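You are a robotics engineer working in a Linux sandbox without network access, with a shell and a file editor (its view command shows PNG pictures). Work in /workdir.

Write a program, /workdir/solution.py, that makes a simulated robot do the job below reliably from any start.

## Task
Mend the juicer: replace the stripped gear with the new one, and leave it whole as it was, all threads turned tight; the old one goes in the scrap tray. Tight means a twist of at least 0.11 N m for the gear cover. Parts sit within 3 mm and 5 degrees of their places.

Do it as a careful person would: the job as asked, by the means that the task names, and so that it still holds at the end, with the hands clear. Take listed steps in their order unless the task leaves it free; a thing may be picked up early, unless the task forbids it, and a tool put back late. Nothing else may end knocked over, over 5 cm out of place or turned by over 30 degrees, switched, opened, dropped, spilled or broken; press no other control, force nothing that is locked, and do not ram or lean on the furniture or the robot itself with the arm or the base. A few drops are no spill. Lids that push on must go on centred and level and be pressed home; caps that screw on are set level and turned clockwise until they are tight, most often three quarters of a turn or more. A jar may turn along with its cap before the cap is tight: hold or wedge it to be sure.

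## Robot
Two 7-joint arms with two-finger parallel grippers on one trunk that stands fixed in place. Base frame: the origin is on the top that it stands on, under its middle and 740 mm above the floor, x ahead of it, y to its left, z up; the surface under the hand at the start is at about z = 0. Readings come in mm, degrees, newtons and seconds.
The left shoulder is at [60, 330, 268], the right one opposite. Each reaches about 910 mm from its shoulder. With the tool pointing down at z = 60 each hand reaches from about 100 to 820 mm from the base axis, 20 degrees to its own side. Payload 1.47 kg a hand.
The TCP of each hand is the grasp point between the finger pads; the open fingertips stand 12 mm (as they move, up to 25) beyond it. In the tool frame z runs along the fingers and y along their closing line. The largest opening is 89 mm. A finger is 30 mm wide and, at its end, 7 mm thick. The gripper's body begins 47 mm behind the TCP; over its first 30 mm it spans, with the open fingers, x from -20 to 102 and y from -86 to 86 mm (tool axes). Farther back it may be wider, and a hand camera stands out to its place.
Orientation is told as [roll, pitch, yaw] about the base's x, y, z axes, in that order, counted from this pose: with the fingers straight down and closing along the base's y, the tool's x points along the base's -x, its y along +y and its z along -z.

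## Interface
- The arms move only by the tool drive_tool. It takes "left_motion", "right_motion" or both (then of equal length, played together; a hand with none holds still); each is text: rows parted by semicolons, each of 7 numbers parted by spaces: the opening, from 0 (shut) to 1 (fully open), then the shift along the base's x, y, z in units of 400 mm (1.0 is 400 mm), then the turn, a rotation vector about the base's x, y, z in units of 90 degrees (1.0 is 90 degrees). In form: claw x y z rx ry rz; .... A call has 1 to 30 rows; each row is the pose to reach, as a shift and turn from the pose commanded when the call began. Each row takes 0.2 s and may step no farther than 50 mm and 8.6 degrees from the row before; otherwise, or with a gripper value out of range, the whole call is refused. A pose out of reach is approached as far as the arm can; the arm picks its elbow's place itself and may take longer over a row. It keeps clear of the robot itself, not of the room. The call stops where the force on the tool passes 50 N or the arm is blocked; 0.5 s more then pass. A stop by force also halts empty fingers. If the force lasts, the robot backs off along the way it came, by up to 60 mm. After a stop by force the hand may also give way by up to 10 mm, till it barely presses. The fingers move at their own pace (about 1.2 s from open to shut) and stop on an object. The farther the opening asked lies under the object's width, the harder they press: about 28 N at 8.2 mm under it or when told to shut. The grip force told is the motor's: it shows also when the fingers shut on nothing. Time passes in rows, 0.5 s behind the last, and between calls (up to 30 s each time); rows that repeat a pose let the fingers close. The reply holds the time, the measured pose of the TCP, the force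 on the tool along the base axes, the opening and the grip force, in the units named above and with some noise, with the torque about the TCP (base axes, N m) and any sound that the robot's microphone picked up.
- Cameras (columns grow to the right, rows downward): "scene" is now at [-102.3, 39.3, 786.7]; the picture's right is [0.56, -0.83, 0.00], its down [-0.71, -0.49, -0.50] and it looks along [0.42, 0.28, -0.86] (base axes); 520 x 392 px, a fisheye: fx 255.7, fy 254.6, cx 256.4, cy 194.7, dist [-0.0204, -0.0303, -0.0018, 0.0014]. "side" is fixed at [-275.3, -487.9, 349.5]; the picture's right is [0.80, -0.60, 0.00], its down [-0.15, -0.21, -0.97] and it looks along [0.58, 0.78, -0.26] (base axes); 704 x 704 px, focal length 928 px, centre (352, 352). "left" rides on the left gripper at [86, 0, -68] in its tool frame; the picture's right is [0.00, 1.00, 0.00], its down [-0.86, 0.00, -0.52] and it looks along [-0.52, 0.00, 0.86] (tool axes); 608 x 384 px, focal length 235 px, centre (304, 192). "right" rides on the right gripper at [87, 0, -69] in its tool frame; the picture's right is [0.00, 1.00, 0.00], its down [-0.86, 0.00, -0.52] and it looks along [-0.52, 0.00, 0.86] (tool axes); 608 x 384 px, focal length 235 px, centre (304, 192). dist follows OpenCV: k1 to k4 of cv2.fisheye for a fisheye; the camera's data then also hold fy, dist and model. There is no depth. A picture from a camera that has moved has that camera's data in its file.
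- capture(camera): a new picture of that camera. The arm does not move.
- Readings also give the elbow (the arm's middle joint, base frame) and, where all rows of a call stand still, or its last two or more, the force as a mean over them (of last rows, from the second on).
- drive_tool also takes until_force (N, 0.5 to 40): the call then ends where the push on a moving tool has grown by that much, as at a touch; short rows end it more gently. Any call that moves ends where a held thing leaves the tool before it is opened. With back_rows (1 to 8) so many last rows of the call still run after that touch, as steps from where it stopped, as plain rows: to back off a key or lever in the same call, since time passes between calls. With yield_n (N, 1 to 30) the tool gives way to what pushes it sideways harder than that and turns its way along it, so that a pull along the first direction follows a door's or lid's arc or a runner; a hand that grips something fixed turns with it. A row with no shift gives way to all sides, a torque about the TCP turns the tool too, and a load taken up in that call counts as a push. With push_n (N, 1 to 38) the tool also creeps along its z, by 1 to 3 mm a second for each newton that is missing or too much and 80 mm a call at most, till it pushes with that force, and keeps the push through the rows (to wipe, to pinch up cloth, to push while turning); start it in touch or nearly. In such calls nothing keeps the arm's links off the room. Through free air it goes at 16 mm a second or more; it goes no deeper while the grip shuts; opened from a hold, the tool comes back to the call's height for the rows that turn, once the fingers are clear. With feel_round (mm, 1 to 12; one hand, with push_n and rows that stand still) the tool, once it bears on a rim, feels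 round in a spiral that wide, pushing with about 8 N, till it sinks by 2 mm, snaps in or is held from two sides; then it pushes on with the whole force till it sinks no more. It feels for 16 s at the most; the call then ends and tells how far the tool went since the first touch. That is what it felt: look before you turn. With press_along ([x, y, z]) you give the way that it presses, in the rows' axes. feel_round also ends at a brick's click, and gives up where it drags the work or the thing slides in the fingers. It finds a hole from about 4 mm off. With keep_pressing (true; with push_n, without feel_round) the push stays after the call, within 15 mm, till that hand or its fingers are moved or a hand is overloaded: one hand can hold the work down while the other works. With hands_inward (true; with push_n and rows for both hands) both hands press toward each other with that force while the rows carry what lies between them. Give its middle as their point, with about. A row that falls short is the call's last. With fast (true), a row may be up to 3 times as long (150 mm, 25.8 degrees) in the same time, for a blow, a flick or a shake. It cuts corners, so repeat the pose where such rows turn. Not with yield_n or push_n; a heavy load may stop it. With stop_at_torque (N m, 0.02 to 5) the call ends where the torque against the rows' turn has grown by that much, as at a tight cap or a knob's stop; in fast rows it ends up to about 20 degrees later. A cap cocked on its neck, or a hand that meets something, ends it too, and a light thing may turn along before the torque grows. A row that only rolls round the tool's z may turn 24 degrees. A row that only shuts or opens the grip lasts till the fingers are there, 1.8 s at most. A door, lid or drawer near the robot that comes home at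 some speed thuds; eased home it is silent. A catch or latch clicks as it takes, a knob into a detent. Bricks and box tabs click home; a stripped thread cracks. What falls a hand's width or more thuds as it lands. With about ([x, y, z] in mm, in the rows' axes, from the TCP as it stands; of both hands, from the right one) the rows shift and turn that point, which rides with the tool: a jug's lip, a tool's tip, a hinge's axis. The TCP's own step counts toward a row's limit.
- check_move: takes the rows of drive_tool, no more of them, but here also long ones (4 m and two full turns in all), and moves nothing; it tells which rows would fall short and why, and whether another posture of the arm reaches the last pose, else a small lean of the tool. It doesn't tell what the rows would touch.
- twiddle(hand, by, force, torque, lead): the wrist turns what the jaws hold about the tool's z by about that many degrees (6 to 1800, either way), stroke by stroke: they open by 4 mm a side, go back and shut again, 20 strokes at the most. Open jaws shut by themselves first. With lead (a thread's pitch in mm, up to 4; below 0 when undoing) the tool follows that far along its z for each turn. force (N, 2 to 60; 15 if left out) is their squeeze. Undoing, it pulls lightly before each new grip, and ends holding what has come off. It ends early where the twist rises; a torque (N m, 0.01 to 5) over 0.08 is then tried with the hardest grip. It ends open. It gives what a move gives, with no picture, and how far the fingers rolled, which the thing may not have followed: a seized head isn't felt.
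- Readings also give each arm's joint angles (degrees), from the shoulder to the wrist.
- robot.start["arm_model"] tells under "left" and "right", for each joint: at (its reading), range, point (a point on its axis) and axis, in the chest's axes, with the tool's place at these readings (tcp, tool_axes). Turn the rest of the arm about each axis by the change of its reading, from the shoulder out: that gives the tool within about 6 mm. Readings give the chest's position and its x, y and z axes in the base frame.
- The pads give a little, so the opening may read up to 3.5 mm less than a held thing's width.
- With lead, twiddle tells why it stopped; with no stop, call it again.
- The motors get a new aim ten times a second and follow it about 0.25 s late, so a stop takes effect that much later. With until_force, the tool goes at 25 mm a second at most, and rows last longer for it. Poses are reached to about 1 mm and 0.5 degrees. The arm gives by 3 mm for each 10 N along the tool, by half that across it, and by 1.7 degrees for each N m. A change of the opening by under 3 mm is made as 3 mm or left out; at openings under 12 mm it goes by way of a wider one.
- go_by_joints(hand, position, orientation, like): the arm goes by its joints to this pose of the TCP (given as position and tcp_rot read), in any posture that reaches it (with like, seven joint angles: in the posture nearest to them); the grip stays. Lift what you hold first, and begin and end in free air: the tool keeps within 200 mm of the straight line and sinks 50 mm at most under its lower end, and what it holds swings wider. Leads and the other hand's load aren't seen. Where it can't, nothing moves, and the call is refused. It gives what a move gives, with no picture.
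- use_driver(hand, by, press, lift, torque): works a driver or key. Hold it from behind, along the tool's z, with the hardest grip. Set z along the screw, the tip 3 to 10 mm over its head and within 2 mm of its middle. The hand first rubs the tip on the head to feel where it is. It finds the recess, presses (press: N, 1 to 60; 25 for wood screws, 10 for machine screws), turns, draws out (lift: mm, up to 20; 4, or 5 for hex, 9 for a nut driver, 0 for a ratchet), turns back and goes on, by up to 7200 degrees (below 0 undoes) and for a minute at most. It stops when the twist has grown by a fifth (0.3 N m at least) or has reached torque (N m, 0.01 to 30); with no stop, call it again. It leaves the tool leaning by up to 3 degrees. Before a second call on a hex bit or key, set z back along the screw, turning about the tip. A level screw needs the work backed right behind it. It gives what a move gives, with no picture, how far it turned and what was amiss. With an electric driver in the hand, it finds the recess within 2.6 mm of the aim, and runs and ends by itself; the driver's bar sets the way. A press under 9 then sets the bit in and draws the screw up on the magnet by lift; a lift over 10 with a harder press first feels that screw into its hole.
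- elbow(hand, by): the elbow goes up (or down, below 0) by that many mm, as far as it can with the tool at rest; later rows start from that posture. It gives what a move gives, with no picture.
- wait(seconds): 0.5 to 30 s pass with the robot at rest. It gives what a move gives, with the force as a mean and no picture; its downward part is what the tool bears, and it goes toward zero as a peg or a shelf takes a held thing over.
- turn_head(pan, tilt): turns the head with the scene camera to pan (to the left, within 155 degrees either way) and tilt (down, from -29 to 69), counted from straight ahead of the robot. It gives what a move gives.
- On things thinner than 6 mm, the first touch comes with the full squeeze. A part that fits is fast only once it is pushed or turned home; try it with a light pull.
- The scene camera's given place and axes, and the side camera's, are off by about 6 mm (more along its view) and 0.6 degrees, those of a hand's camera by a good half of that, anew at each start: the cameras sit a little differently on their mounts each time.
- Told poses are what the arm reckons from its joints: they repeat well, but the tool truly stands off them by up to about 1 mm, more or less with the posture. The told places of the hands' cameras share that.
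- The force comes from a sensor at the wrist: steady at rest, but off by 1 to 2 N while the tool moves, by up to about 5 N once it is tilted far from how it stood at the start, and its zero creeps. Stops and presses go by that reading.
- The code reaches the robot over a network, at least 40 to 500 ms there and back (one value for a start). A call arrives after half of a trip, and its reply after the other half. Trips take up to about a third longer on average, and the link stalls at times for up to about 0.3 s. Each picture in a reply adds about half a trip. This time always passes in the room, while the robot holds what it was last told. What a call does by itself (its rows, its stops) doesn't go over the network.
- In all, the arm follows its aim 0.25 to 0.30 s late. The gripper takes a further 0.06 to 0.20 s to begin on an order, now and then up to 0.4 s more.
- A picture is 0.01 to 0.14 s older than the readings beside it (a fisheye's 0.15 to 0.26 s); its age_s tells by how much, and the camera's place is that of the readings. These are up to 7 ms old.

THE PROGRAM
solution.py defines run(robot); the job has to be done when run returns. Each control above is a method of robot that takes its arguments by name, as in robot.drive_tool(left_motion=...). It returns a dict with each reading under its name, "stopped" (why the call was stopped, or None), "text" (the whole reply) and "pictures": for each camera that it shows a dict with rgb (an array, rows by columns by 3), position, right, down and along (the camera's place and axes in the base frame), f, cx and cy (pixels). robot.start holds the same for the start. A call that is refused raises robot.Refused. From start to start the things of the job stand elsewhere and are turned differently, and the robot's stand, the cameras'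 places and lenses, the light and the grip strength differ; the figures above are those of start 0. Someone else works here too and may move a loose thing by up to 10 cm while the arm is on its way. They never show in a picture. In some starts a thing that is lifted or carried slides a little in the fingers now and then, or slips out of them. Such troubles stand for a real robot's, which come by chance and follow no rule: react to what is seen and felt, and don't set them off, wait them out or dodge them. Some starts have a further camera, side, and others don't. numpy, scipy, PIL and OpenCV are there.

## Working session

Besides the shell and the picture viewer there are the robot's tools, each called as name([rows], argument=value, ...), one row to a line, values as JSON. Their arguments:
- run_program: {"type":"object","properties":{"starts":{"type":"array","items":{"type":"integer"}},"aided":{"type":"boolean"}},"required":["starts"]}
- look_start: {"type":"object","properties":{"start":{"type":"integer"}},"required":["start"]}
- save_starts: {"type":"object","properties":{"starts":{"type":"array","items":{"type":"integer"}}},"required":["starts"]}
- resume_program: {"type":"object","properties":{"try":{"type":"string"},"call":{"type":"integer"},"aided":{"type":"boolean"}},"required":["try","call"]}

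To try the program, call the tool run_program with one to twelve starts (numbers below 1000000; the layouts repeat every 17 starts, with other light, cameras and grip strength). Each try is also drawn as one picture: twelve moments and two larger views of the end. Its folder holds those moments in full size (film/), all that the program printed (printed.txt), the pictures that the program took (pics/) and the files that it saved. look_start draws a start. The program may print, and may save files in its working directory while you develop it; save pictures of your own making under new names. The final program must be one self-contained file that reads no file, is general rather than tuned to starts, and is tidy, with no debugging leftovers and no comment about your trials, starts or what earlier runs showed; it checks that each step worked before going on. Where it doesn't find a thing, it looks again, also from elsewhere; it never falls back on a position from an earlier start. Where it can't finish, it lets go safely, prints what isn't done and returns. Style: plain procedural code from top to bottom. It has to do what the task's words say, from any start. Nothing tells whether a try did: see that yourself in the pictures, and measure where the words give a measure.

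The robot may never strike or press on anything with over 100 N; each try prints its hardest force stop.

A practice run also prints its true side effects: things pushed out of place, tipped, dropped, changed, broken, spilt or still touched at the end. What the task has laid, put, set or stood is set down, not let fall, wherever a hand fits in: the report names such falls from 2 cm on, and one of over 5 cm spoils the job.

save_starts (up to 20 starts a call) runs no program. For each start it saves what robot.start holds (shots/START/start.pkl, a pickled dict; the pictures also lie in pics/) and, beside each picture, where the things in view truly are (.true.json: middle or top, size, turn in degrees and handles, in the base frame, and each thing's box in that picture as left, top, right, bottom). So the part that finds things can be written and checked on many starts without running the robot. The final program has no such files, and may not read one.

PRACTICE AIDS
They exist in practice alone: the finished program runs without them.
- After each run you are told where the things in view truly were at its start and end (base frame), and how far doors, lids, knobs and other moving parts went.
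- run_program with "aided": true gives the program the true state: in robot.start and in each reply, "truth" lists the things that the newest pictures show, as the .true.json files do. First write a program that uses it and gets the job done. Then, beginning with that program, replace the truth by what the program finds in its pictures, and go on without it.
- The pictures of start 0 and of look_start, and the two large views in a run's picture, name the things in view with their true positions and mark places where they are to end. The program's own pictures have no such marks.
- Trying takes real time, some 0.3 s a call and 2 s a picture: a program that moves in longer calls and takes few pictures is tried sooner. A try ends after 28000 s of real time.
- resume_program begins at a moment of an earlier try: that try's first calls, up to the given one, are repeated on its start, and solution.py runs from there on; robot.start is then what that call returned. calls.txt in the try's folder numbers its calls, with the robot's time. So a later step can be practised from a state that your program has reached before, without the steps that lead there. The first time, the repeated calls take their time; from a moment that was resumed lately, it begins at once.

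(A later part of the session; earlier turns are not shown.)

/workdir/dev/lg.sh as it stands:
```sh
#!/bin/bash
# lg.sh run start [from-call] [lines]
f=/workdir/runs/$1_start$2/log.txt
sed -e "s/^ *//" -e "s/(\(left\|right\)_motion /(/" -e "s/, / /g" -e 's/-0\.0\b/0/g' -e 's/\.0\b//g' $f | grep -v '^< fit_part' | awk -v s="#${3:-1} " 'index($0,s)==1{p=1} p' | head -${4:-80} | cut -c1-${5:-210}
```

run_program(starts=[19,22,23,24,25,26,27,28,29,30,31,32], aided=true)

```text
start 19: the program ran to its end; ended at 555 s after 312 calls; force stops 0; side effects: none; picture: runs/022_start19/film.png
truly, at the start (base frame, mm): juicer base middle [403.0, -263.0, 40.0], turned -134.0 degrees; new gear middle [151.0, -245.0, 10.0], turned 99.0 degrees; juice jug middle [396.0, -271.0, 115.0], turned -134.0 degrees; strainer middle [403.0, -263.0, 147.0], turned -134.0 degrees; juicing cone middle [403.0, -263.0, 165.0], turned -134.0 degrees; gear cover middle [403.0, -263.0, 87.0], turned -134.0 degrees; press scrap top [235.0, -400.0, 4.0], turned -90.0 degrees; ring gear middle [270.0, -550.0, 29.0], turned -90.0 degrees; scrap tray middle [235.0, -400.0, 13.0], turned -90.0 degrees; juicer leaflet middle [577.0, 110.0, 133.0], turned -106.0 degrees; planet carrier middle [315.0, -610.0, 23.0], turned -90.0 degrees; wear plate middle [225.0, -610.0, 23.0], turned -90.0 degrees; gear board middle [270.0, -640.0, 12.0], turned 0.0 degrees; nylon planet gear middle [320.0, -680.0, 19.0], turned -90.0 degrees; nylon planet gear middle [270.0, -680.0, 19.0], turned -90.0 degrees; nylon planet gear middle [220.0, -680.0, 19.0], turned -90.0 degrees
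truly, at the end (base frame, mm): juicer base middle [403.0, -263.0, 40.0], turned -134.0 degrees; new gear middle [380.0, -288.0, 72.0], turned -6.0 degrees; juice jug middle [395.0, -272.0, 115.0], turned -133.0 degrees; strainer middle [403.0, -263.0, 147.0], turned -133.0 degrees; juicing cone middle [403.0, -263.0, 165.0], turned -67.0 degrees; gear cover middle [403.0, -263.0, 87.0], turned 105.0 degrees; stripped gear middle [237.0, -406.0, 14.0], turned -135.0 degrees; press scrap top [235.0, -400.0, 4.0], turned -90.0 degrees; scrap tray middle [235.0, -400.0, 13.0], turned -90.0 degrees; ring gear middle [270.0, -550.0, 29.0], turned -90.0 degrees; planet carrier middle [315.0, -610.0, 23.0], turned -90.0 degrees; juicer leaflet middle [577.0, 110.0, 133.0], turned -106.0 degrees
t64 #43 !! move new gear table/grip new gear the fingers did not come down round the new gear
Done; the cover took a twist of 0.15 N m.
end 312 calls 49 pics 759 s real; cpu 17

start 22: the program ran to its end; ended at 499 s after 270 calls; force stops 0; side effects: none; picture: runs/022_start22/film.png
truly, at the start (base frame, mm): juicer base middle [335.0, -194.0, 40.0], turned 77.0 degrees; new gear middle [284.0, -51.0, 10.0], turned 12.0 degrees; juice jug middle [338.0, -184.0, 115.0], turned 77.0 degrees; strainer middle [335.0, -194.0, 147.0], turned 77.0 degrees; juicing cone middle [335.0, -194.0, 165.0], turned 77.0 degrees; gear cover middle [335.0, -194.0, 87.0], turned 77.0 degrees; press scrap top [148.0, -77.0, 4.0], turned -136.0 degrees; juicer leaflet middle [246.0, -584.0, 133.0], turned 124.0 degrees; scrap tray middle [148.0, -77.0, 13.0], turned -136.0 degrees
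truly, at the end (base frame, mm): juicer base middle [335.0, -194.0, 40.0], turned 77.0 degrees; new gear middle [343.0, -161.0, 72.0], turned 13.0 degrees; juice jug middle [339.0, -185.0, 115.0], turned 74.0 degrees; strainer middle [336.0, -195.0, 147.0], turned 74.0 degrees; juicing cone middle [335.0, -194.0, 165.0], turned 91.0 degrees; gear cover middle [335.0, -194.0, 87.0], turned -74.0 degrees; stripped gear middle [148.0, -76.0, 14.0], turned 90.0 degrees; press scrap top [148.0, -77.0, 4.0], turned -136.0 degrees; scrap tray middle [148.0, -77.0, 13.0], turned -136.0 degrees; juicer leaflet middle [240.0, -586.0, 133.0], turned 126.0 degrees
t415 #223 !! move jug base/bring_to_seat the hand was stopped on its way: stopped in row 4 (left hand): the held thing left the tool; the commanded pos
Done; the cover took a twist of 0.16 N m.
end 270 calls 43 pics 736 s real; cpu 16

start 23: the program ran to its end; ended at 547 s after 393 calls; force stops 0; side effects: none; picture: runs/022_start23/film.png
truly, at the start (base frame, mm): juicer base middle [310.0, -61.0, 40.0], turned 74.0 degrees; new gear middle [332.0, -243.0, 10.0], turned 148.0 degrees; juice jug middle [313.0, -51.0, 115.0], turned 74.0 degrees; strainer middle [310.0, -61.0, 147.0], turned 74.0 degrees; juicing cone middle [310.0, -61.0, 165.0], turned 74.0 degrees; gear cover middle [310.0, -61.0, 87.0], turned 74.0 degrees; press scrap top [165.0, 46.0, 4.0], turned -142.0 degrees; scrap tray middle [165.0, 46.0, 13.0], turned -142.0 degrees; juicer leaflet middle [255.0, -572.0, 133.0], turned 135.0 degrees
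truly, at the end (base frame, mm): juicer base middle [310.0, -62.0, 40.0], turned 73.0 degrees; new gear middle [320.0, -30.0, 72.0], turned 43.0 degrees; juice jug middle [313.0, -52.0, 115.0], turned 74.0 degrees; strainer middle [310.0, -63.0, 147.0], turned 74.0 degrees; juicing cone middle [189.0, -312.0, 26.0], turned -68.0 degrees; gear cover middle [310.0, -62.0, 87.0], turned -71.0 degrees; stripped gear middle [164.0, 41.0, 13.0], turned 74.0 degrees; press scrap top [165.0, 46.0, 4.0], turned -142.0 degrees; juicer leaflet middle [255.0, -572.0, 133.0], turned 135.0 degrees; scrap tray middle [165.0, 46.0, 13.0], turned -142.0 degrees
t42 #27 !! move cone table/put_aside/set_down the hand was stopped on its way: stopped in row 7 (left hand): the held thing left the tool; the commanded pos
t295 #167 !! move drive gear base/bring_to_seat the drive gear does not go home
t506 #289 !! move cone base/grip cone the fingers did not come down round the cone
t513 #306 !! recover cone/check_part cone/examine cone the hand cannot get there
t519 #323 !! recover cone/check_part cone/examine cone the hand cannot get there
t525 #340 !! recover cone/check_part cone/examine cone the hand cannot get there
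t531 #357 !! recover cone/check_part cone/examine cone the hand cannot get there
t538 #374 !! recover cone/check_part cone/examine cone the hand cannot get there
t544 #391 !! recover cone/check_part cone/examine cone the hand cannot get there
Not done: the hand cannot get there
end 393 calls 50 pics 1064 s real; cpu 18

start 24: the program ran to its end; ended at 421 s after 260 calls; force stops 0; side effects: none; picture: runs/022_start24/film.png
truly, at the start (base frame, mm): juicer base middle [277.0, 204.0, 40.0], turned -111.0 degrees; new gear middle [104.0, -53.0, 10.0], turned -28.0 degrees; juice jug middle [273.0, 194.0, 115.0], turned -111.0 degrees; strainer middle [277.0, 204.0, 147.0], turned -111.0 degrees; juicing cone middle [277.0, 204.0, 165.0], turned -111.0 degrees; gear cover middle [277.0, 204.0, 87.0], turned -111.0 degrees; press scrap top [235.0, -200.0, 4.0], turned -90.0 degrees; juicer leaflet middle [528.0, 364.0, 133.0], turned -76.0 degrees; scrap tray middle [235.0, -200.0, 13.0], turned -90.0 degrees
truly, at the end (base frame, mm): juicer base middle [276.0, 204.0, 40.0], turned -112.0 degrees; new gear middle [264.0, 172.0, 72.0], turned -29.0 degrees; juice jug middle [272.0, 194.0, 115.0], turned -112.0 degrees; strainer middle [276.0, 204.0, 147.0], turned -112.0 degrees; juicing cone middle [277.0, 204.0, 165.0], turned -110.0 degrees; gear cover middle [276.0, 204.0, 87.0], turned -62.0 degrees; stripped gear middle [240.0, -199.0, 13.0], turned -111.0 degrees; press scrap top [235.0, -200.0, 4.0], turned -90.0 degrees; juicer leaflet middle [528.0, 364.0, 133.0], turned -76.0 degrees
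Done; the cover took a twist of 0.14 N m.
end 260 calls 40 pics 617 s real; cpu 15

start 25: the program ran to its end; ended at 408 s after 253 calls; force stops 0; side effects: none; picture: runs/022_start25/film.png
truly, at the start (base frame, mm): juicer base middle [244.0, 287.0, 40.0], turned -67.0 degrees; new gear middle [261.0, 21.0, 10.0], turned 69.0 degrees; juice jug middle [248.0, 277.0, 115.0], turned -67.0 degrees; strainer middle [244.0, 287.0, 147.0], turned -67.0 degrees; juicing cone middle [244.0, 287.0, 165.0], turned -67.0 degrees; gear cover middle [244.0, 287.0, 87.0], turned -67.0 degrees; press scrap top [157.0, 24.0, 4.0], turned -81.0 degrees; juicer leaflet middle [543.0, 430.0, 133.0], turned -105.0 degrees; scrap tray middle [157.0, 24.0, 13.0], turned -81.0 degrees; ring gear middle [220.0, -200.0, 29.0], turned -90.0 degrees
truly, at the end (base frame, mm): juicer base middle [244.0, 287.0, 40.0], turned -67.0 degrees; new gear middle [257.0, 256.0, 72.0], turned 39.0 degrees; juice jug middle [249.0, 276.0, 115.0], turned -67.0 degrees; strainer middle [244.0, 287.0, 147.0], turned -67.0 degrees; juicing cone middle [244.0, 288.0, 165.0], turned -68.0 degrees; gear cover middle [244.0, 287.0, 87.0], turned -103.0 degrees; stripped gear middle [162.0, 27.0, 14.0], turned -132.0 degrees; press scrap top [157.0, 24.0, 4.0], turned -81.0 degrees; juicer leaflet middle [543.0, 430.0, 133.0], turned -105.0 degrees; scrap tray middle [157.0, 24.0, 13.0], turned -81.0 degrees
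Done; the cover took a twist of 0.19 N m.
end 253 calls 39 pics 605 s real; cpu 14

start 26: the program ran to its end; ended at 525 s after 312 calls; force stops 0; side effects: none; picture: runs/022_start26/film.png
truly, at the start (base frame, mm): juicer base middle [279.0, 275.0, 40.0], turned -154.0 degrees; new gear middle [165.0, 118.0, 10.0], turned -96.0 degrees; juice jug middle [270.0, 271.0, 115.0], turned -154.0 degrees; strainer middle [279.0, 275.0, 147.0], turned -154.0 degrees; juicing cone middle [279.0, 275.0, 165.0], turned -154.0 degrees; gear cover middle [279.0, 275.0, 87.0], turned -154.0 degrees; press scrap top [143.0, -11.0, 4.0], turned -10.0 degrees; nylon planet gear middle [270.0, -330.0, 19.0], turned -90.0 degrees; steel planet gear middle [270.0, -380.0, 19.0], turned -90.0 degrees; juicer leaflet middle [526.0, 362.0, 133.0], turned -89.0 degrees; planet carrier middle [265.0, -260.0, 23.0], turned -90.0 degrees; nylon planet gear middle [220.0, -330.0, 19.0], turned -90.0 degrees; steel planet gear middle [220.0, -380.0, 19.0], turned -90.0 degrees; drill nose middle [200.0, -520.0, 67.0], turned -90.0 degrees; gear board middle [220.0, -290.0, 12.0], turned 0.0 degrees; ring gear middle [220.0, -200.0, 29.0], turned -90.0 degrees
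truly, at the end (base frame, mm): juicer base middle [258.0, 268.0, 40.0], turned -82.0 degrees; new gear middle [263.0, 235.0, 72.0], turned 47.0 degrees; juice jug middle [260.0, 258.0, 115.0], turned -82.0 degrees; strainer middle [259.0, 269.0, 147.0], turned -62.0 degrees; juicing cone middle [258.0, 268.0, 165.0], turned 168.0 degrees; gear cover middle [258.0, 268.0, 87.0], turned 93.0 degrees; stripped gear middle [142.0, -15.0, 14.0], turned 176.0 degrees; press scrap top [143.0, -11.0, 4.0], turned -10.0 degrees; juicer leaflet middle [526.0, 362.0, 133.0], turned -89.0 degrees; scrap tray middle [143.0, -11.0, 13.0], turned -10.0 degrees
t164 #94 !! move cover table/lift the cover left the fingers
t280 #169 !! move new gear base/grip new gear the fingers did not come down round the new gear
Done; the cover took a twist of 0.17 N m.
end 312 calls 52 pics 748 s real; cpu 18

start 27: the program ran to its end; ended at 438 s after 258 calls; force stops 0; side effects: none; picture: runs/022_start27/film.png
truly, at the start (base frame, mm): juicer base middle [170.0, 182.0, 40.0], turned -86.0 degrees; new gear middle [241.0, -51.0, 10.0], turned 81.0 degrees; juice jug middle [171.0, 171.0, 115.0], turned -86.0 degrees; strainer middle [170.0, 182.0, 147.0], turned -86.0 degrees; juicing cone middle [170.0, 182.0, 165.0], turned -86.0 degrees; gear cover middle [170.0, 182.0, 87.0], turned -86.0 degrees; press scrap top [235.0, -200.0, 4.0], turned -90.0 degrees; juicer leaflet middle [489.0, 417.0, 133.0], turned -99.0 degrees
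truly, at the end (base frame, mm): juicer base middle [170.0, 182.0, 40.0], turned -86.0 degrees; new gear middle [173.0, 148.0, 72.0], turned 171.0 degrees; juice jug middle [171.0, 171.0, 115.0], turned -86.0 degrees; strainer middle [170.0, 182.0, 147.0], turned -86.0 degrees; juicing cone middle [170.0, 182.0, 165.0], turned -11.0 degrees; gear cover middle [170.0, 182.0, 87.0], turned -38.0 degrees; stripped gear middle [232.0, -199.0, 13.0], turned -85.0 degrees; press scrap top [235.0, -200.0, 4.0], turned -90.0 degrees; juicer leaflet middle [489.0, 417.0, 133.0], turned -99.0 degrees
Done; the cover took a twist of 0.17 N m.
end 258 calls 39 pics 659 s real; cpu 15

start 28: the program ran to its end; ended at 456 s after 260 calls; force stops 0; side effects: none; picture: runs/022_start28/film.png
truly, at the start (base frame, mm): juicer base middle [182.0, 25.0, 40.0], turned -90.0 degrees; new gear middle [186.0, -96.0, 10.0], turned -29.0 degrees; juice jug middle [182.0, 14.0, 115.0], turned -90.0 degrees; strainer middle [182.0, 25.0, 147.0], turned -90.0 degrees; juicing cone middle [182.0, 25.0, 165.0], turned -90.0 degrees; gear cover middle [182.0, 25.0, 87.0], turned -90.0 degrees; press scrap top [251.0, -274.0, 4.0], turned -152.0 degrees; juicer leaflet middle [463.0, 252.0, 133.0], turned -98.0 degrees; scrap tray middle [251.0, -274.0, 13.0], turned -152.0 degrees; ring gear middle [270.0, -450.0, 29.0], turned -90.0 degrees; planet carrier middle [315.0, -510.0, 23.0], turned -90.0 degrees
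truly, at the end (base frame, mm): juicer base middle [181.0, 24.0, 40.0], turned -90.0 degrees; new gear middle [182.0, -9.0, 72.0], turned 106.0 degrees; juice jug middle [181.0, 14.0, 115.0], turned -91.0 degrees; strainer middle [181.0, 25.0, 147.0], turned -91.0 degrees; juicing cone middle [182.0, 25.0, 165.0], turned -89.0 degrees; gear cover middle [181.0, 24.0, 87.0], turned -47.0 degrees; stripped gear middle [252.0, -276.0, 13.0], turned 131.0 degrees; press scrap top [251.0, -274.0, 4.0], turned -152.0 degrees; juicer leaflet middle [463.0, 252.0, 133.0], turned -98.0 degrees; scrap tray middle [251.0, -274.0, 13.0], turned -152.0 degrees
Done; the cover took a twist of 0.18 N m.
end 260 calls 39 pics 664 s real; cpu 15

start 29: the program ran to its end; ended at 415 s after 262 calls; force stops 0; side effects: none; picture: runs/022_start29/film.png
truly, at the start (base frame, mm): juicer base middle [347.0, 184.0, 40.0], turned -108.0 degrees; new gear middle [95.0, -49.0, 10.0], turned -167.0 degrees; juice jug middle [344.0, 174.0, 115.0], turned -108.0 degrees; strainer middle [347.0, 184.0, 147.0], turned -108.0 degrees; juicing cone middle [347.0, 184.0, 165.0], turned -108.0 degrees; gear cover middle [347.0, 184.0, 87.0], turned -108.0 degrees; press scrap top [206.0, 39.0, 4.0], turned 111.0 degrees; scrap tray middle [206.0, 39.0, 13.0], turned 111.0 degrees
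truly, at the end (base frame, mm): juicer base middle [347.0, 184.0, 40.0], turned -108.0 degrees; new gear middle [337.0, 152.0, 72.0], turned -46.0 degrees; juice jug middle [344.0, 174.0, 115.0], turned -108.0 degrees; strainer middle [347.0, 184.0, 147.0], turned -108.0 degrees; juicing cone middle [347.0, 184.0, 165.0], turned -76.0 degrees; gear cover middle [347.0, 184.0, 87.0], turned -58.0 degrees; stripped gear middle [203.0, 41.0, 13.0], turned -168.0 degrees; press scrap top [206.0, 39.0, 4.0], turned 111.0 degrees; scrap tray middle [206.0, 39.0, 13.0], turned 111.0 degrees; juicer leaflet middle [659.0, 142.0, 133.0], turned -141.0 degrees
Done; the cover took a twist of 0.18 N m.
end 262 calls 41 pics 614 s real; cpu 15

start 30: the program ran to its end; ended at 406 s after 248 calls; force stops 0; side effects: none; picture: runs/022_start30/film.png
truly, at the start (base frame, mm): juicer base middle [328.0, -125.0, 40.0], turned 90.0 degrees; new gear middle [139.0, -89.0, 10.0], turned 149.0 degrees; juice jug middle [328.0, -114.0, 115.0], turned 90.0 degrees; strainer middle [328.0, -125.0, 147.0], turned 90.0 degrees; juicing cone middle [328.0, -125.0, 165.0], turned 90.0 degrees; gear cover middle [328.0, -125.0, 87.0], turned 90.0 degrees; press scrap top [159.0, 52.0, 4.0], turned -144.0 degrees; juicer leaflet middle [314.0, -588.0, 133.0], turned 147.0 degrees
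truly, at the end (base frame, mm): juicer base middle [328.0, -125.0, 40.0], turned 90.0 degrees; new gear middle [328.0, -91.0, 72.0], turned 148.0 degrees; juice jug middle [328.0, -114.0, 115.0], turned 91.0 degrees; strainer middle [328.0, -125.0, 147.0], turned 91.0 degrees; juicing cone middle [328.0, -125.0, 165.0], turned 90.0 degrees; gear cover middle [328.0, -125.0, 87.0], turned -56.0 degrees; stripped gear middle [157.0, 47.0, 13.0], turned 91.0 degrees; press scrap top [159.0, 52.0, 4.0], turned -144.0 degrees; scrap tray middle [159.0, 52.0, 13.0], turned -144.0 degrees
Done; the cover took a twist of 0.20 N m.
end 248 calls 38 pics 633 s real; cpu 14

start 31: the program ran to its end; ended at 407 s after 248 calls; force stops 0; side effects: none; picture: runs/022_start31/film.png
truly, at the start (base frame, mm): juicer base middle [406.0, -53.0, 40.0], turned 138.0 degrees; new gear middle [135.0, 82.0, 10.0], turned 21.0 degrees; juice jug middle [398.0, -46.0, 115.0], turned 138.0 degrees; strainer middle [406.0, -53.0, 147.0], turned 138.0 degrees; juicing cone middle [406.0, -53.0, 165.0], turned 138.0 degrees; gear cover middle [406.0, -53.0, 87.0], turned 138.0 degrees; press scrap top [127.0, -57.0, 4.0], turned 132.0 degrees; juicer leaflet middle [369.0, -486.0, 133.0], turned 137.0 degrees; scrap tray middle [127.0, -57.0, 13.0], turned 132.0 degrees
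truly, at the end (base frame, mm): juicer base middle [406.0, -54.0, 40.0], turned 138.0 degrees; new gear middle [381.0, -31.0, 72.0], turned -25.0 degrees; juice jug middle [399.0, -47.0, 115.0], turned 139.0 degrees; strainer middle [407.0, -55.0, 147.0], turned 139.0 degrees; juicing cone middle [406.0, -54.0, 165.0], turned 149.0 degrees; gear cover middle [406.0, -54.0, 87.0], turned 5.0 degrees; stripped gear middle [129.0, -55.0, 14.0], turned 169.0 degrees; press scrap top [127.0, -57.0, 4.0], turned 132.0 degrees; scrap tray middle [127.0, -57.0, 13.0], turned 132.0 degrees
Done; the cover took a twist of 0.19 N m.
end 248 calls 38 pics 615 s real; cpu 14

start 32: the program ran to its end; ended at 493 s after 306 calls; force stops 0; side effects: none; picture: runs/022_start32/film.png
truly, at the start (base frame, mm): juicer base middle [193.0, 58.0, 40.0], turned -52.0 degrees; new gear middle [109.0, -83.0, 10.0], turned -84.0 degrees; juice jug middle [199.0, 49.0, 115.0], turned -52.0 degrees; strainer middle [193.0, 58.0, 147.0], turned -52.0 degrees; juicing cone middle [193.0, 58.0, 165.0], turned -52.0 degrees; gear cover middle [193.0, 58.0, 87.0], turned -52.0 degrees; press scrap top [192.0, -216.0, 4.0], turned 104.0 degrees; juicer leaflet middle [573.0, 262.0, 133.0], turned -88.0 degrees; scrap tray middle [192.0, -216.0, 13.0], turned 104.0 degrees
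truly, at the end (base frame, mm): juicer base middle [192.0, 56.0, 40.0], turned 21.0 degrees; new gear middle [224.0, 68.0, 72.0], turned 35.0 degrees; drive gear middle [192.0, 56.0, 122.0], turned 65.0 degrees; juice jug middle [202.0, 61.0, 115.0], turned 22.0 degrees; strainer middle [192.0, 57.0, 147.0], turned 22.0 degrees; juicing cone middle [192.0, 56.0, 165.0], turned -35.0 degrees; gear cover middle [192.0, 56.0, 87.0], turned 167.0 degrees; stripped gear middle [190.0, -214.0, 14.0], turned 22.0 degrees; press scrap top [192.0, -216.0, 4.0], turned 104.0 degrees; scrap tray middle [192.0, -216.0, 13.0], turned 104.0 degrees
t138 #85 !! move cover table/lift the cover left the fingers
Done; the cover took a twist of 0.18 N m.
end 306 calls 50 pics 686 s real; cpu 16
```

```bash
cd /workdir && dev/lg.sh 022 32 80 62 200 | grep -v check_move
```

```text
#80 t125.4 drive ((2)) [192.2 57.9 130.4] [0 -0.1 165] F [-0.4 0 -0.2] M [0.01 -0.06 -0.01] w 53.6 J7 84.1 
#81 t127.1 drive ((2)) [192.3 58.2 130.5] [-0.1 -0.1 165] F [0 1 0.4] M [0.05 -0.06 -0.01] w 38.4 J7 84.1 
#82 t132.3 drive ((23) (stop_at_torque 0.80)) [192.6 58.1 132.1] [0 0 -27.4] F [-0.3 0 0.3] M [-0.01 -0.04 0] w 38.4 J7 -83.1 
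H gear cover in tool [-0.4 0.1 41.1] tilt 0 footz 67
#83 t133.4 drive ((2) (stop_at_torque 0.80)) [192.5 58 132.1] [0 0 -20.2] F [-0.5 -0.1 -0.2] M [0.08 -0.07 -0.01] w 38.4 J7 -90.2 
H gear cover in tool [0.5 -0.2 41.1] tilt 0 footz 67
#84 t135.4 drive ((7) (until_force 3.00)) [192.6 57.9 138] [0 0 -20.3] F [-0.5 0 -0.9] M [0.02 -0.07 0] w 38.4 J7 -90.5 
H gear cover in tool [0.6 -0.1 41] tilt 0 footz 73
> lift 
#85 t137.5 drive ((24) (until_force 9.00)) [192.2 57.7 177.6] [0.1 -0.1 -20.3] F [-0.7 0.3 -0.2] M [-0.04 -0.1 -0.01] w 12 J7 -90.9 stopped in row 9 (right hand): the held thing left the tool; the com
T drive gear [192 57 123] tilt 0 yaw -52 footz 71 moved 2
H gear cover in tool [-0.5 0.4 86.6] tilt 0 footz 67
!! Trouble('the cover left the fingers')
> recover cover
> free_the_hand 
#86 t139.4 drive ((2)) [192.2 57.8 177.3] [0.1 0 -20.3] F [-0.8 0.4 -0.2] M [-0.05 -0.11 -0.01] w 54.1 J7 -90.9 
#87 t141.3 drive ((6)) [192.2 57.3 260.3] [0.1 0 -20.3] F [-0.8 0 -0.1] M [0.02 -0.11 -0.01] w 54.1 J7 -92 
> find_again cover [192.1 57.8 0]
#88 t142.5 drive ((3)) [192.4 57.3 330.5] [0.1 0 -20.3] F [-0.7 0.1 -0.3] M [0 -0.09 0] w 54.1 J7 -92.2 
#89 capture v016
< recognise cover [192.1 57.8 0] 220 = [192.5 58 66.5] err [-0.5 0]
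> check_part cover
> examine cover
#91 t144.8 drive ((5)) [192.6 58.1 218.8] [0.1 -0.3 -0.1] F [-0.4 -0.3 0] M [0.06 -0.06 0] w 54.1 J7 -111.4 
#92 capture v017
< recognise cover [192.5 58 66.5] = [192.3 58.3 66.5] err [-0.7 0.3]
< examine cover = {..} 
> move cover table
> grip cover
> examine cover
#94 t146.4 drive ((2)) [192.4 57.9 218.9] [0.1 -0.3 -0.1] F [-0.3 -0.1 -0.1] M [0.02 -0.04 0.01] w 54.1 J7 -111.4 
#95 capture v018
< recognise cover [192.3 58.3 66.5] = [192.3 58.3 66.5] err [-0.7 0.3]
< examine cover = {..} 
#96 t147.8 drive ((2)) [192.5 58.2 202.1] [-0.3 0 -0.1] F [-0.4 -0.2 0.1] M [0.02 -0.07 0] w 54.1 J7 -111.2 
#97 t151.5 drive ((15) (until_force 4.00)) [192.1 57.8 129.9] [-0.3 0 -0.1] F [-0.7 0.2 0.1] M [-0.02 -0.11 0.01] w 54.1 J7 -109.5 
#98 t153.1 drive ((2)) [192.6 58.1 130.5] [-0.1 0 -0.2] F [1.9 -0.8 0.8] M [-0.24 -0.04 0.01] w 38.9 J7 -109.6 
> unscrew 
> stroke_range 
< stroke_range  = (-195.12 -0.12) 
#101 t154.4 drive ((7) (until_force 3.00)) [192.5 58.1 130.5] [-0.1 0 -0.2] F [0.1 0 0.2] M [-0.05 -0.09 0.01] w 38.9 J7 -109.6 
H gear cover in tool [-0.5 0 39.5] tilt 0 footz 67
#102 t155.5 drive ((2)) [192.5 58.1 130.5] [-0.1 0 -0.2] F [-0.4 0.3 0.3] M [-0.04 -0.1 -0.01] w 38.9 J7 -109.6 
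H gear cover in tool [-0.5 0 39.5] tilt 0 footz 67
> regrip_cover -195.12
#103 t156.9 drive ((2)) [191.9 58.3 130.2] [-0.1 0 -0.2] F [-0.7 0.2 0.2] M [-0.01 -0.1 0] w 54.1 J7 -109.5 
H gear cover in tool [-1.1 -0.2 39.2] tilt 0 footz 67
#104 t157.8 drive ((1)) [191.9 58.4 130.2] [-0.1 0 -0.2] F [-0.6 0.3 0.2] M [-0.03 -0.09 0] w 54.1 J7 -109.5 
#105 t160 drive ((8)) [192.2 58.4 131.2] [0.3 0.2 -173.7] F [-0.4 0 -0.3] M [0.01 -0.06 0] w 54.1 J7 63.8 
#106 t161.1 drive ((2)) [192.4 58.2 131] [0.2 0.2 164.9] F [-0.4 0 -0.1] M [0.01 -0.05 0] w 54.1 J7 85.1 
#107 capture v019
#108 t162.4 drive ((2)) [192.4 58.2 131.1] [0.2 0.2 165] F [-0.3 0 -0.1] M [0.01 -0.05 0] w 54.1 J7 85 
#109 t164 drive ((2)) [192.5 58.3 131.1] [0.1 -0.1 165] F [-0.1 0 0.2] M [0.02 -0.03 0.01] w 37.5 J7 84.4 
#110 t168.8 drive ((13) (stop_at_torque 0.80)) [192.3 57.8 130.6] [-0.1 -0.2 -105.1] F [-0.3 0.6 0.1] M [-0.04 -0.07 0] w 38.9 J7 -5.3 
T juicer base [193 58 40] tilt 0 yaw 23 footz 0 moved 0
T drive gear [193 58 122] tilt 0 yaw 22 footz 70 moved 2
H gear cover in tool [0.2 -0.3 38.6] tilt 0 footz 68
#111 t171.7 drive ((7) (until_force 3.00)) [192.6 58.5 137] [-0.1 -0.2 -105.1] F [-0.7 -0.1 -0.6] M [0.03 -0.09 0] w 38.9 J7 -5.6 
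```

```bash
cd /workdir && grep -n "T juicer base" runs/022_start26/log.txt runs/022_start32/log.txt | sed 's/  */ /g' | cut -c5-130 | head -30; dev/lg.sh 022 23 26 14 250; dev/lg.sh 022 23 160 22 200;  dev/lg.sh 022 23 284 18 300
```

```text
/022_start26/log.txt:6: T juicer base [279.0 275.0 40.0] tilt 0 yaw -154.0 footz 0.0 
/022_start26/log.txt:35: T juicer base [280.0 276.0 41.0] tilt 1 yaw -154.0 footz 0.0 moved 2
/022_start26/log.txt:42: T juicer base [267.0 261.0 45.0] tilt 5 yaw -167.0 footz -2.0 moved 20
/022_start26/log.txt:48: T juicer base [259.0 269.0 40.0] tilt 0 yaw -155.0 footz 0.0 moved 12
/022_start26/log.txt:245: T juicer base [258.0 268.0 40.0] tilt 0 yaw -82.0 footz 0.0 moved 1
/022_start32/log.txt:6: T juicer base [193.0 58.0 40.0] tilt 0 yaw -52.0 footz 0.0 
/022_start32/log.txt:220: T juicer base [193.0 58.0 40.0] tilt 0 yaw 23.0 footz 0.0 moved 0
/022_start32/log.txt:515: T juicer base [192.0 56.0 40.0] tilt 0 yaw 21.0 footz 0.0 moved 2
#26 check_move every row is in reach
> set_down [199.9 -155 28.5] 0.04 0.00
#27 t41.5 drive ((11)) [199.3 -155.1 172.1] [0 -0.1 0.1] F [0.1 0.1 -0.7] M [0 0.03 0] w 8.1 J7 -105.6 heard: thud | stopped in row 7 (left hand): the held thing left the tool; the commanded pose is now the measured one
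H juicing cone in tool [10.8 -156.9 146.1] tilt 0 footz 0
!! Trouble('the hand was stopped on its way: stopped in row 7 (left hand): the held thing left the tool; the commanded pose is now the measured one')
> recover cone
> free_the_hand 
#28 t42.6 drive ((2)) [199.2 -155.1 172] [0 -0.1 0.1] F [0.3 0 -0.2] M [0.01 0.04 0] w 46 J7 -105.6 
#29 t44.5 drive ((6)) [199 -154.7 259.9] [0 -0.1 0.1] F [0 -0.3 -0.3] M [0.04 0.01 0] w 69.9 J7 -105.7 
> find_again cone [199.4 -155.1 0]
#30 t45.8 drive ((3)) [199.4 -154.9 330.6] [-0.1 -0.1 0.1] F [0.2 0.1 -0.4] M [-0.03 0.03 0] w 69.9 J7 -105.7 
#31 capture v009
T drive gear [311 -62 122] tilt 0 yaw 74 footz 69 
< recognise cone [199.4 -155.1 0] 220 = [188 -312.1 0] err [-1 -0.1]
#160 t254.2 drive ((15) (until_force 3.00)) [308.9 -61.7 149.6] [-0.1 -0.1 0.1] F [0.1 0.2 -0.2] M [-0.02 0.02 0] w 11.7 J7 -105 
H drive gear in tool [-2.1 -0.3 17.6] tilt 0 footz 80
#161 t255.7 drive ((4) (until_force 5.00)) [308.8 -61.5 146.4] [0 0.2 0.1] F [-1.1 0.8 0] M [0.06 0.19 0.01] w 11.7 J7 -104.8 
H drive gear in tool [-2.3 -0.5 17.4] tilt 0 footz 76
#162 t257.3 drive ((9) (until_force 3.00)) [308.8 -61.8 139.3] [0 0 0.1] F [0 0.6 0.8] M [0.08 0.12 0.01] w 11.7 J7 -104 
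H drive gear in tool [-2.2 -0.2 17.3] tilt 0 footz 69
#163 t274.6 drive ((2) (feel_round 3.00) (push_n 6.00)) [307.4 -61.7 139] [-0.4 -0.2 -1.1] F [1.5 6 5.9] M [0.33 0.05 0.03] w 11.7 J7 -105.2 the left tool went since the first touch: [-1.2 0.2 -0.3]
H drive gear in tool [-1.5 -0.2 17] tilt 1 footz 69
#164 t275.8 drive ((2)) [307.4 -61.6 139] [-0.4 -0.3 -0.6] F [2.1 3.2 2.7] M [0.21 0 0.01] w 11.7 J7 -104.7 
H drive gear in tool [-1.5 -0.3 17] tilt 1 footz 69
#165 t276.9 drive ((6) (until_force 3.00)) [307.2 -61.6 139] [-0.4 -0.4 -0.5] F [2.2 2.4 2.2] M [0.1 0.02 0.01] w 11.7 J7 -104.7 
H drive gear in tool [-1.7 -0.3 17] tilt 1 footz 69
#166 t294.1 drive ((2) (feel_round 3.00) (push_n 6.00)) [308.8 -61.7 138.7] [0 0.2 -0.5] F [-1.4 2.4 7.6] M [0.17 0.14 0.03] w 11.7 J7 -104.9 the left tool went since the first touch: [1.6 0.3 -0.5]
H drive gear in tool [-2.3 -0.3 16.7] tilt 0 footz 69
#167 t295.2 drive ((2)) [308.7 -61.3 138.7] [-0.2 0.1 -1.7] F [-1.2 0.1 3.5] M [-0.04 0.2 -0.01] w 11.7 J7 -106 
H drive gear in tool [-2.3 0.4 16.7] tilt 0 footz 69
!! Trouble('the drive gear does not go home')
> recover drive gear
> free_the_hand 
> lift 
#168 t296.9 drive ((5) (until_force 9.00)) [310 -60 157.9] [-0.1 0 -1.6] F [0.4 0.2 -0.2] M [-0.02 0.07 0] w 11.7 J7 -107.9 
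H drive gear in tool [-2 0.1 16.9] tilt 0 footz 89
#284 check_move left hand would fall short: row 2 (row 2: the arm would meet the other arm; short by 4 mm and 2 degrees; no clear posture reaches the last pose from here; it does with the tool turned by [-15 0
#285 check_move every row is in reach
#286 t503.1 drive ((10)) [187.8 -312.2 112.6] [-0.2 0 -44.9] F [0.5 0 0.3] M [0.01 0.07 -0.01] w 69.9 J7 -130.9 
#287 capture v043
< recognise cone [188.1 -312.6 0] = [188.6 -312.8 0] err [-0.4 -0.8]
< examine cone = {..} 
#288 t505 drive ((4)) [189.3 -312.7 76.5] [-0.2 0 -44.9] F [0.6 -0.2 0.4] M [0.03 0.09 0] w 69.9 J7 -130.2 
#289 t506.3 drive ((10) (until_force 4.00)) [189.3 -312.9 65.7] [-0.2 0 -44.9] F [0.3 -0.2 0.8] M [0.03 0.05 0] w 69.9 J7 -130 left hand out of reach approached as far as the arm can: row 3 (row 3: the arm would meet the robot's body; short by 4 mm and 0 degrees)
!! Trouble('the fingers did not come down round the cone')
> recover cone
> free_the_hand 
#290 t507.7 drive ((2)) [189.1 -312.8 65.5] [0.2 -0.3 -44.8] F [0.4 -0.1 0.4] M [0.02 0.06 -0.01] w 78 J7 -132.1 
#291 t509.4 drive ((11)) [188 -312.6 152.1] [0.1 -0.3 -44.8] F [0.7 -0.2 0.2] M [0.04 0.1 -0.01] w 78 J7 -133.9 left hand out of reach approached as far as the arm can: row 5 (row 5: the arm would meet the other arm; short by 11 mm and 0 degrees)
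> find_again cone [188.6 -312.8 0]
#292 t510.3 drive ((6)) [188.2 -312.6 151.7] [0.2 -0.3 -44.8] F [0.8 -0.2 0.1] M [0.04 0.11 -0.01] w 78 J7 -133.9 left hand out of reach approached as far as the arm can: row 1 (row 1: the arm would meet the other arm; short by 28 mm and 0 degrees)
#293 capture v044
< recognise cone [188.6 -312.8 0] 220 = [188.4 -312.7 0] err [-0.6 -0.7]
> check_part cone
```

```bash
cd /workdir && sed -n 5,52p runs/022_start26/log.txt | sed -e 's/  */ /g' -e 's/(\(left\|right\)_motion /(/' | grep -v -E '^ T (gear cover|strainer|juice jug|juicing)' | cut -c1-260; grep -E "#101 " runs/022_start32/log.txt | cut -c100-500; dev/lg.sh 022 26 108 22 230 | grep -v check_move
```

```text
 #1 t2.2 drive ((6)) [396.9, 375.3, 579.8] [0.1, -0.1, 0.1] F [-0.1, 0.0, 0.1] M [0.0, -0.02, 0.0] w 88.9 J7 168.9 
 T juicer base [279.0 275.0 40.0] tilt 0 yaw -154.0 footz 0.0 
 T new gear [165.0 118.0 10.0] tilt 0 yaw -96.0 footz 0.0 
 #2 t4.9 go_by ((hand left) (position (141.45 678.23 578.60)) (orientation (-4.96 -0.65 52.57)) (like (-150.00 5.00 77.45 52.00))) [141.1, 677.9, 578.4] [-4.9, -0.9, 52.7] F [0.1, 0.4, 0.5] M [-0.06, 0.01, -0.01] w 88.9 J7 157.5 
 #3 capture v000
 > calibrate jug
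 > examine jug
 #4 check_move every row is in reach
 #5 t9.9 drive ((19)) [284.5, 273.8, 249.3] [-0.3, 0.0, -0.1] F [0.1, 0.1, -0.3] M [-0.01, 0.01, -0.01] w 35.7 J7 -112.5 
 T scrap tray [143.0 -11.0 13.0] tilt 0 yaw -10.0 footz 0.0 
 #6 capture v001
 < recognise jug [284.8 274.5 89.0] = [274.9 276.6 89.0] err [-4.1 1.6]
 < examine jug = {..} 
 #7 t11.6 drive ((2)) [274.6, 276.5, 250.1] [-0.1, 0.0, -0.1] F [0.2, -0.1, 0.2] M [0.0, 0.02, -0.01] w 35.7 J7 -111.5 
 #8 capture v002
 #9 t15.6 drive ((15)) [275.3, 276.4, 249.9] [-0.1, 0.1, -100.0] F [0.0, 0.1, 0.0] M [-0.01, 0.0, 0.0] w 35.7 J7 -17.2 
 #10 capture v003
 #11 t17.8 drive ((8)) [294.8, 292.3, 295.9] [0.2, 0.2, -62.9] F [0.0, 0.0, 0.0] M [-0.01, 0.0, 0.0] w 35.7 J7 -50.4 right hand out of reach, approached as far as the arm can: row 6 (row 6: the arm is stretched; short by 9.0 mm and 6.0 degrees)
 #12 capture v004
 #13 t21.3 drive ((13)) [286.9, 243.3, 311.9] [-0.1, 0.0, 19.9] F [0.1, 0.2, 0.0] M [-0.02, 0.02, 0.0] w 35.7 J7 -132.2 
 #14 capture v005
 #15 t23.1 drive ((4)) [275.1, 276.3, 249.2] [0.2, 0.0, 40.2] F [0.1, -0.1, 0.2] M [0.02, 0.02, 0.0] w 35.7 J7 -149.3 
 #16 capture v006
 < calibrate [-0.6 2.7 5.0 0.0 0.0 0.3]
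 > find_handle 
 #17 t27.8 drive ((4)) [326.1, 314.5, 185.6] [0.3, -0.4, 40.1] F [-1.9, -3.4, 10.7] M [-0.12, -0.01, -0.01] w 36.5 J7 -152.1 
 T juicer base [280.0 276.0 41.0] tilt 1 yaw -154.0 footz 0.0 moved 2
 #18 capture v007
 < handle_direction [279.8 275.4 89.0] = None 
 #19 t33.6 drive ((23)) [288.3, 325.8, 191.3] [0.0, 0.5, -131.2] F [4.3, 5.7, 3.7] M [0.02, -0.11, 0.11] w 36.1 J7 16.1 
 T juicer base [267.0 261.0 45.0] tilt 5 yaw -167.0 footz -2.0 moved 20
 #20 t37.7 drive ((17)) [258.5, 331.6, 195.0] [-0.1, -0.2, 110.0] F [-0.2, -0.1, -0.1] M [0.02, -0.03, 0.0] w 35.7 J7 132.9 
 T juicer base [259.0 269.0 40.0] tilt 0 yaw -155.0 footz 0.0 moved 12
] F [0.1, 0.0, 0.2] M [-0.05, -0.09, 0.01] w 38.9 J7 -109.6 
< stroke_range  = (-195.00 0.00) 
#110 t180.3 drive ((7) (until_force 3.00)) [259.5 269.2 130.2] [0 0 0] F [-0.1 -0.2 0.1] M [-0.02 -0.03 -0.01] w 38.8 J7 -112.9 
H gear cover in tool [0.5 -0.2 39.2] tilt 0 footz 67
#111 t181.3 drive ((2)) [259.5 269.2 130.2] [0 0 0] F [-0.2 -0.2 0.1] M [0.01 -0.04 -0.01] w 38.8 J7 -112.9 
H gear cover in tool [0.5 -0.2 39.2] tilt 0 footz 67
> regrip_cover -195.00
#112 t182.8 drive ((2)) [259.6 269.2 130.2] [0 0 0] F [-0.1 0 0.1] M [-0.01 -0.01 -0.01] w 54 J7 -112.9 
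H gear cover in tool [0.6 -0.2 39.2] tilt 0 footz 67
#113 t183.7 drive ((1)) [259.6 269.2 131.4] [0.1 0 0] F [-0.2 0.1 0.1] M [-0.02 -0.02 -0.01] w 54 J7 -112.9 
#114 t186 drive ((8)) [258.6 268.9 131.2] [-0.2 0.1 -173.7] F [-0.3 0 0] M [0 -0.06 0] w 54 J7 48.4 
#115 t187 drive ((2)) [259.5 269 130.6] [-0.1 0 165] F [-0.3 0 0.1] M [0 -0.05 0] w 54 J7 68.6 
#116 capture v022
#117 t188.4 drive ((2)) [258.5 268.8 130.7] [-0.1 0 165.2] F [-0.3 -0.2 0.2] M [0.03 -0.04 -0.01] w 54 J7 68.6 
#118 t190.1 drive ((2)) [258.5 269 130.8] [-0.1 0 165.2] F [-0.2 -0.1 0.4] M [0.02 -0.02 0] w 38 J7 68.6 
#119 t194.5 drive ((13) (stop_at_torque 0.80)) [258.1 268.3 129.5] [0.1 0.1 -105.2] F [0.4 1.5 -0.4] M [0.1 -0.08 -0.01] w 38.8 J7 -14.7 
T juicer base [258 268 40] tilt 0 yaw -82 footz 0 moved 1
T drive gear [258 268 122] tilt 0 yaw -81 footz 70 moved 1
H gear cover in tool [-0.4 -0.1 38.5] tilt 0 footz 66
#120 t197.4 drive ((7) (until_force 3.00)) [258 268.9 136.9] [0.1 -0.1 -105.2] F [-0.1 0 -0.5] M [0 -0.02 -0.01] w 38.8 J7 -14.3 
H gear cover in tool [-0.8 0.2 37.9] tilt 0 footz 74
```

View /workdir/runs/022_start26/film.png

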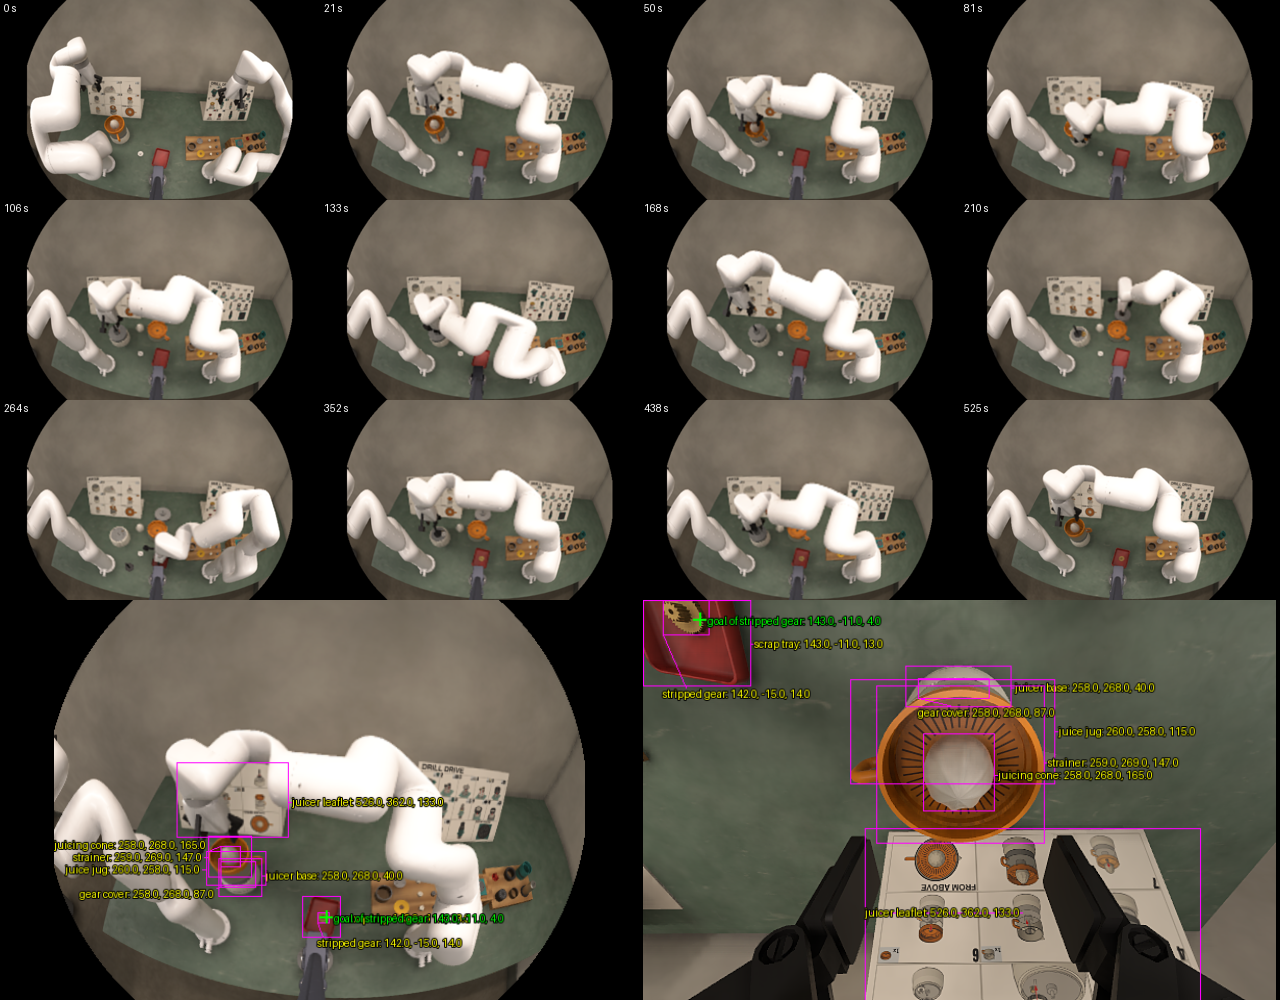

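```bash
cd /workdir && cat > dev/e15.py <<'E'
import numpy as np
def show(r,tag):
    T={t['name']:t for t in r.get('truth') or []}
    b=T.get('juicer base',{}); c=T.get('gear cover',{})
    print(tag,r['right_position'],r['right_tcp_rot'][2],'F',r['right_force'],'M',r['right_moment'][2],'w',r['right_width'],'base',b.get('yaw'),'cover',c.get('yaw'),c.get('tilt'),c.get('foot_top_z',[0])[0],r['stopped'] and r['stopped'][:40], [l for l in r['text'].split('\n') if 'heard' in l])
def run(robot):
    show(robot.start,'s')
    for i in range(8):
        row='0 0 0 %.5f 0 0 %.4f'%(0.04/400,5/90)
        show(robot.drive_tool(right_motion=';'.join([row]*3)),i)
    rows=';'.join('0 0 0 %.5f 0 0 0'%(k/400) for k in range(1,7))
    show(robot.drive_tool(right_motion=rows,until_force=6),'pull')
    for i in range(4):
        row='0 0 0 %.5f 0 0 %.4f'%(0.3/400,8/90)
        show(robot.drive_tool(right_motion=';'.join([row]*3)),i)
    show(robot.drive_tool(right_motion=rows,until_force=6),'pull')
E
cp dev/e15.py solution.py; sed -n 105,112p runs/022_start32/calls.txt | cut -c1-150; dev/lg.sh 022 32 66 14 200 | grep -v "^H"
```

```text
105 160.0 s drive_tool
106 161.1 s drive_tool
107 161.2 s capture
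108 162.4 s drive_tool
109 164.0 s drive_tool
110 168.8 s drive_tool
111 171.7 s drive_tool
112 177.2 s drive_tool
#66 t104.1 drive ((2)) [192.8 58.2 130.6] [0.1 0 -0.1] F [-0.7 -0.4 0] M [0.07 -0.11 -0.01] w 53.6 J7 -110 
#67 t105 drive ((1)) [192.7 58.1 129.6] [0.1 0 -0.1] F [-0.6 -0.1 0.2] M [0.02 -0.08 0] w 53.6 J7 -109.9 
#68 t107.3 drive ((8)) [192.5 58.7 129.3] [-0.4 0.1 -173.7] F [-0.7 -0.2 -0.2] M [0.03 -0.1 -0.01] w 53.6 J7 63.1 
#69 t108.3 drive ((2)) [192.5 58.5 129.2] [-0.2 0 165] F [-0.7 0.1 0] M [0 -0.11 -0.01] w 53.6 J7 84.5 
#70 capture v014
#71 t109.9 drive ((2)) [192.5 58.4 129.2] [-0.2 0 165.1] F [-0.7 0 0.1] M [0.01 -0.11 -0.01] w 53.6 J7 84.4 
#72 t111.5 drive ((2)) [192.1 58.1 130.3] [-0.1 0 165.1] F [-0.7 -0.1 0.2] M [-0.05 -0.09 0] w 38.4 J7 84.3 
#73 t116.8 drive ((23) (stop_at_torque 0.80)) [193 57.9 131.5] [0 0 -22.6] F [-0.4 0.3 0.2] M [0 -0.08 0.02] w 38.4 J7 -87.7 
#74 t118.2 drive ((4) (stop_at_torque 0.80)) [193 58 131.7] [0 0 0] F [-0.4 0.5 0] M [-0.02 -0.07 0.01] w 38.4 J7 -110.2 
> regrip_cover -195.09
#75 t119.9 drive ((2)) [193 58 131.1] [0 0 0] F [-0.4 -0.1 -0.2] M [0.03 -0.05 -0.01] w 53.6 J7 -110.2 
```

resume_program(try="022_start32", call=109, aided=true)

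```text
start 32: the program ran to its end; ended at 183 s after 14 calls; force stops 0; side effects: press cover is still touched; picture: runs/023_start32/film.png
truly, at the start (base frame, mm): juicer base middle [193.0, 58.0, 40.0], turned -52.0 degrees; new gear middle [109.0, -83.0, 10.0], turned -84.0 degrees; juice jug middle [199.0, 49.0, 115.0], turned -52.0 degrees; strainer middle [193.0, 58.0, 147.0], turned -52.0 degrees; juicing cone middle [193.0, 58.0, 165.0], turned -52.0 degrees; gear cover middle [193.0, 58.0, 87.0], turned -52.0 degrees; press scrap top [192.0, -216.0, 4.0], turned 104.0 degrees; juicer leaflet middle [573.0, 262.0, 133.0], turned -88.0 degrees; scrap tray middle [192.0, -216.0, 13.0], turned 104.0 degrees
truly, at the end (base frame, mm): juicer base middle [192.0, 58.0, 40.0], turned -20.0 degrees; new gear middle [109.0, -83.0, 10.0], turned -84.0 degrees; drive gear middle [192.0, 58.0, 122.0], turned -21.0 degrees; juice jug middle [237.0, 226.0, 26.0], turned -52.0 degrees; strainer middle [231.0, 234.0, 58.0], turned -52.0 degrees; juicing cone middle [66.0, 129.0, 26.0], turned -52.0 degrees; gear cover middle [192.0, 58.0, 104.0], turned -144.0 degrees; press scrap top [192.0, -216.0, 4.0], turned 104.0 degrees; scrap tray middle [192.0, -216.0, 13.0], turned 104.0 degrees; juicer leaflet middle [573.0, 262.0, 133.0], turned -88.0 degrees
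s [192.4, 58.4, 131.3] 165.0 F [-0.1, 0.0, 0.2] M 0.01 w 37.5 base -52.0 cover 150.0 0 67.0 None []
0 [192.5, 58.3, 131.3] 169.1 F [-0.9, 0.0, 0.1] M -0.42 w 37.5 base -51.0 cover 153.0 0 67.0 None []
1 [192.5, 57.9, 131.1] 174.4 F [-0.8, 0.1, 0.2] M -0.37 w 38.0 base -47.0 cover 158.0 0 67.0 None []
2 [193.0, 58.1, 130.6] 179.2 F [0.3, 1.1, 0.1] M -0.3 w 38.0 base -43.0 cover 162.0 0 67.0 None []
3 [192.4, 58.2, 130.6] -175.7 F [-2.3, -0.3, 0.4] M -0.37 w 38.0 base -38.0 cover 166.0 0 67.0 None []
4 [192.8, 57.8, 130.5] -170.7 F [-0.3, -0.8, 0.0] M -0.36 w 38.0 base -34.0 cover 171.0 0 67.0 None []
5 [192.5, 57.8, 130.4] -165.8 F [-1.6, -0.5, -0.1] M -0.38 w 38.4 base -29.0 cover 175.0 0 67.0 None []
6 [193.8, 58.6, 130.3] -160.8 F [1.4, -0.5, 0.0] M -0.22 w 38.4 base -25.0 cover 179.0 0 67.0 None []
7 [192.5, 58.5, 130.3] -155.6 F [-2.8, -0.3, -0.3] M -0.39 w 38.4 base -21.0 cover -176.0 0 67.0 None []
pull [192.3, 58.2, 136.4] -155.1 F [-0.4, -0.1, -0.9] M 0.0 w 38.4 base -20.0 cover -176.0 0 73.0 None []
0 [192.4, 58.1, 137.0] -147.0 F [-0.5, 0.0, -0.7] M 0.0 w 38.4 base -20.0 cover -168.0 0 74.0 None []
1 [192.3, 58.1, 136.5] -139.1 F [-0.5, 0.0, -0.6] M -0.01 w 38.4 base -20.0 cover -160.0 0 73.0 None []
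2 [192.3, 58.0, 137.4] -131.2 F [-0.3, 0.3, -1.1] M 0.01 w 38.4 base -20.0 cover -152.0 0 74.0 None []
3 [192.1, 58.0, 138.0] -123.1 F [-0.5, 0.0, -0.7] M 0.0 w 38.4 base -20.0 cover -144.0 0 75.0 None []
pull [192.4, 58.4, 143.4] -123.1 F [-0.5, -0.2, -0.7] M 0.0 w 38.4 base -20.0 cover -144.0 0 80.0 None []
```

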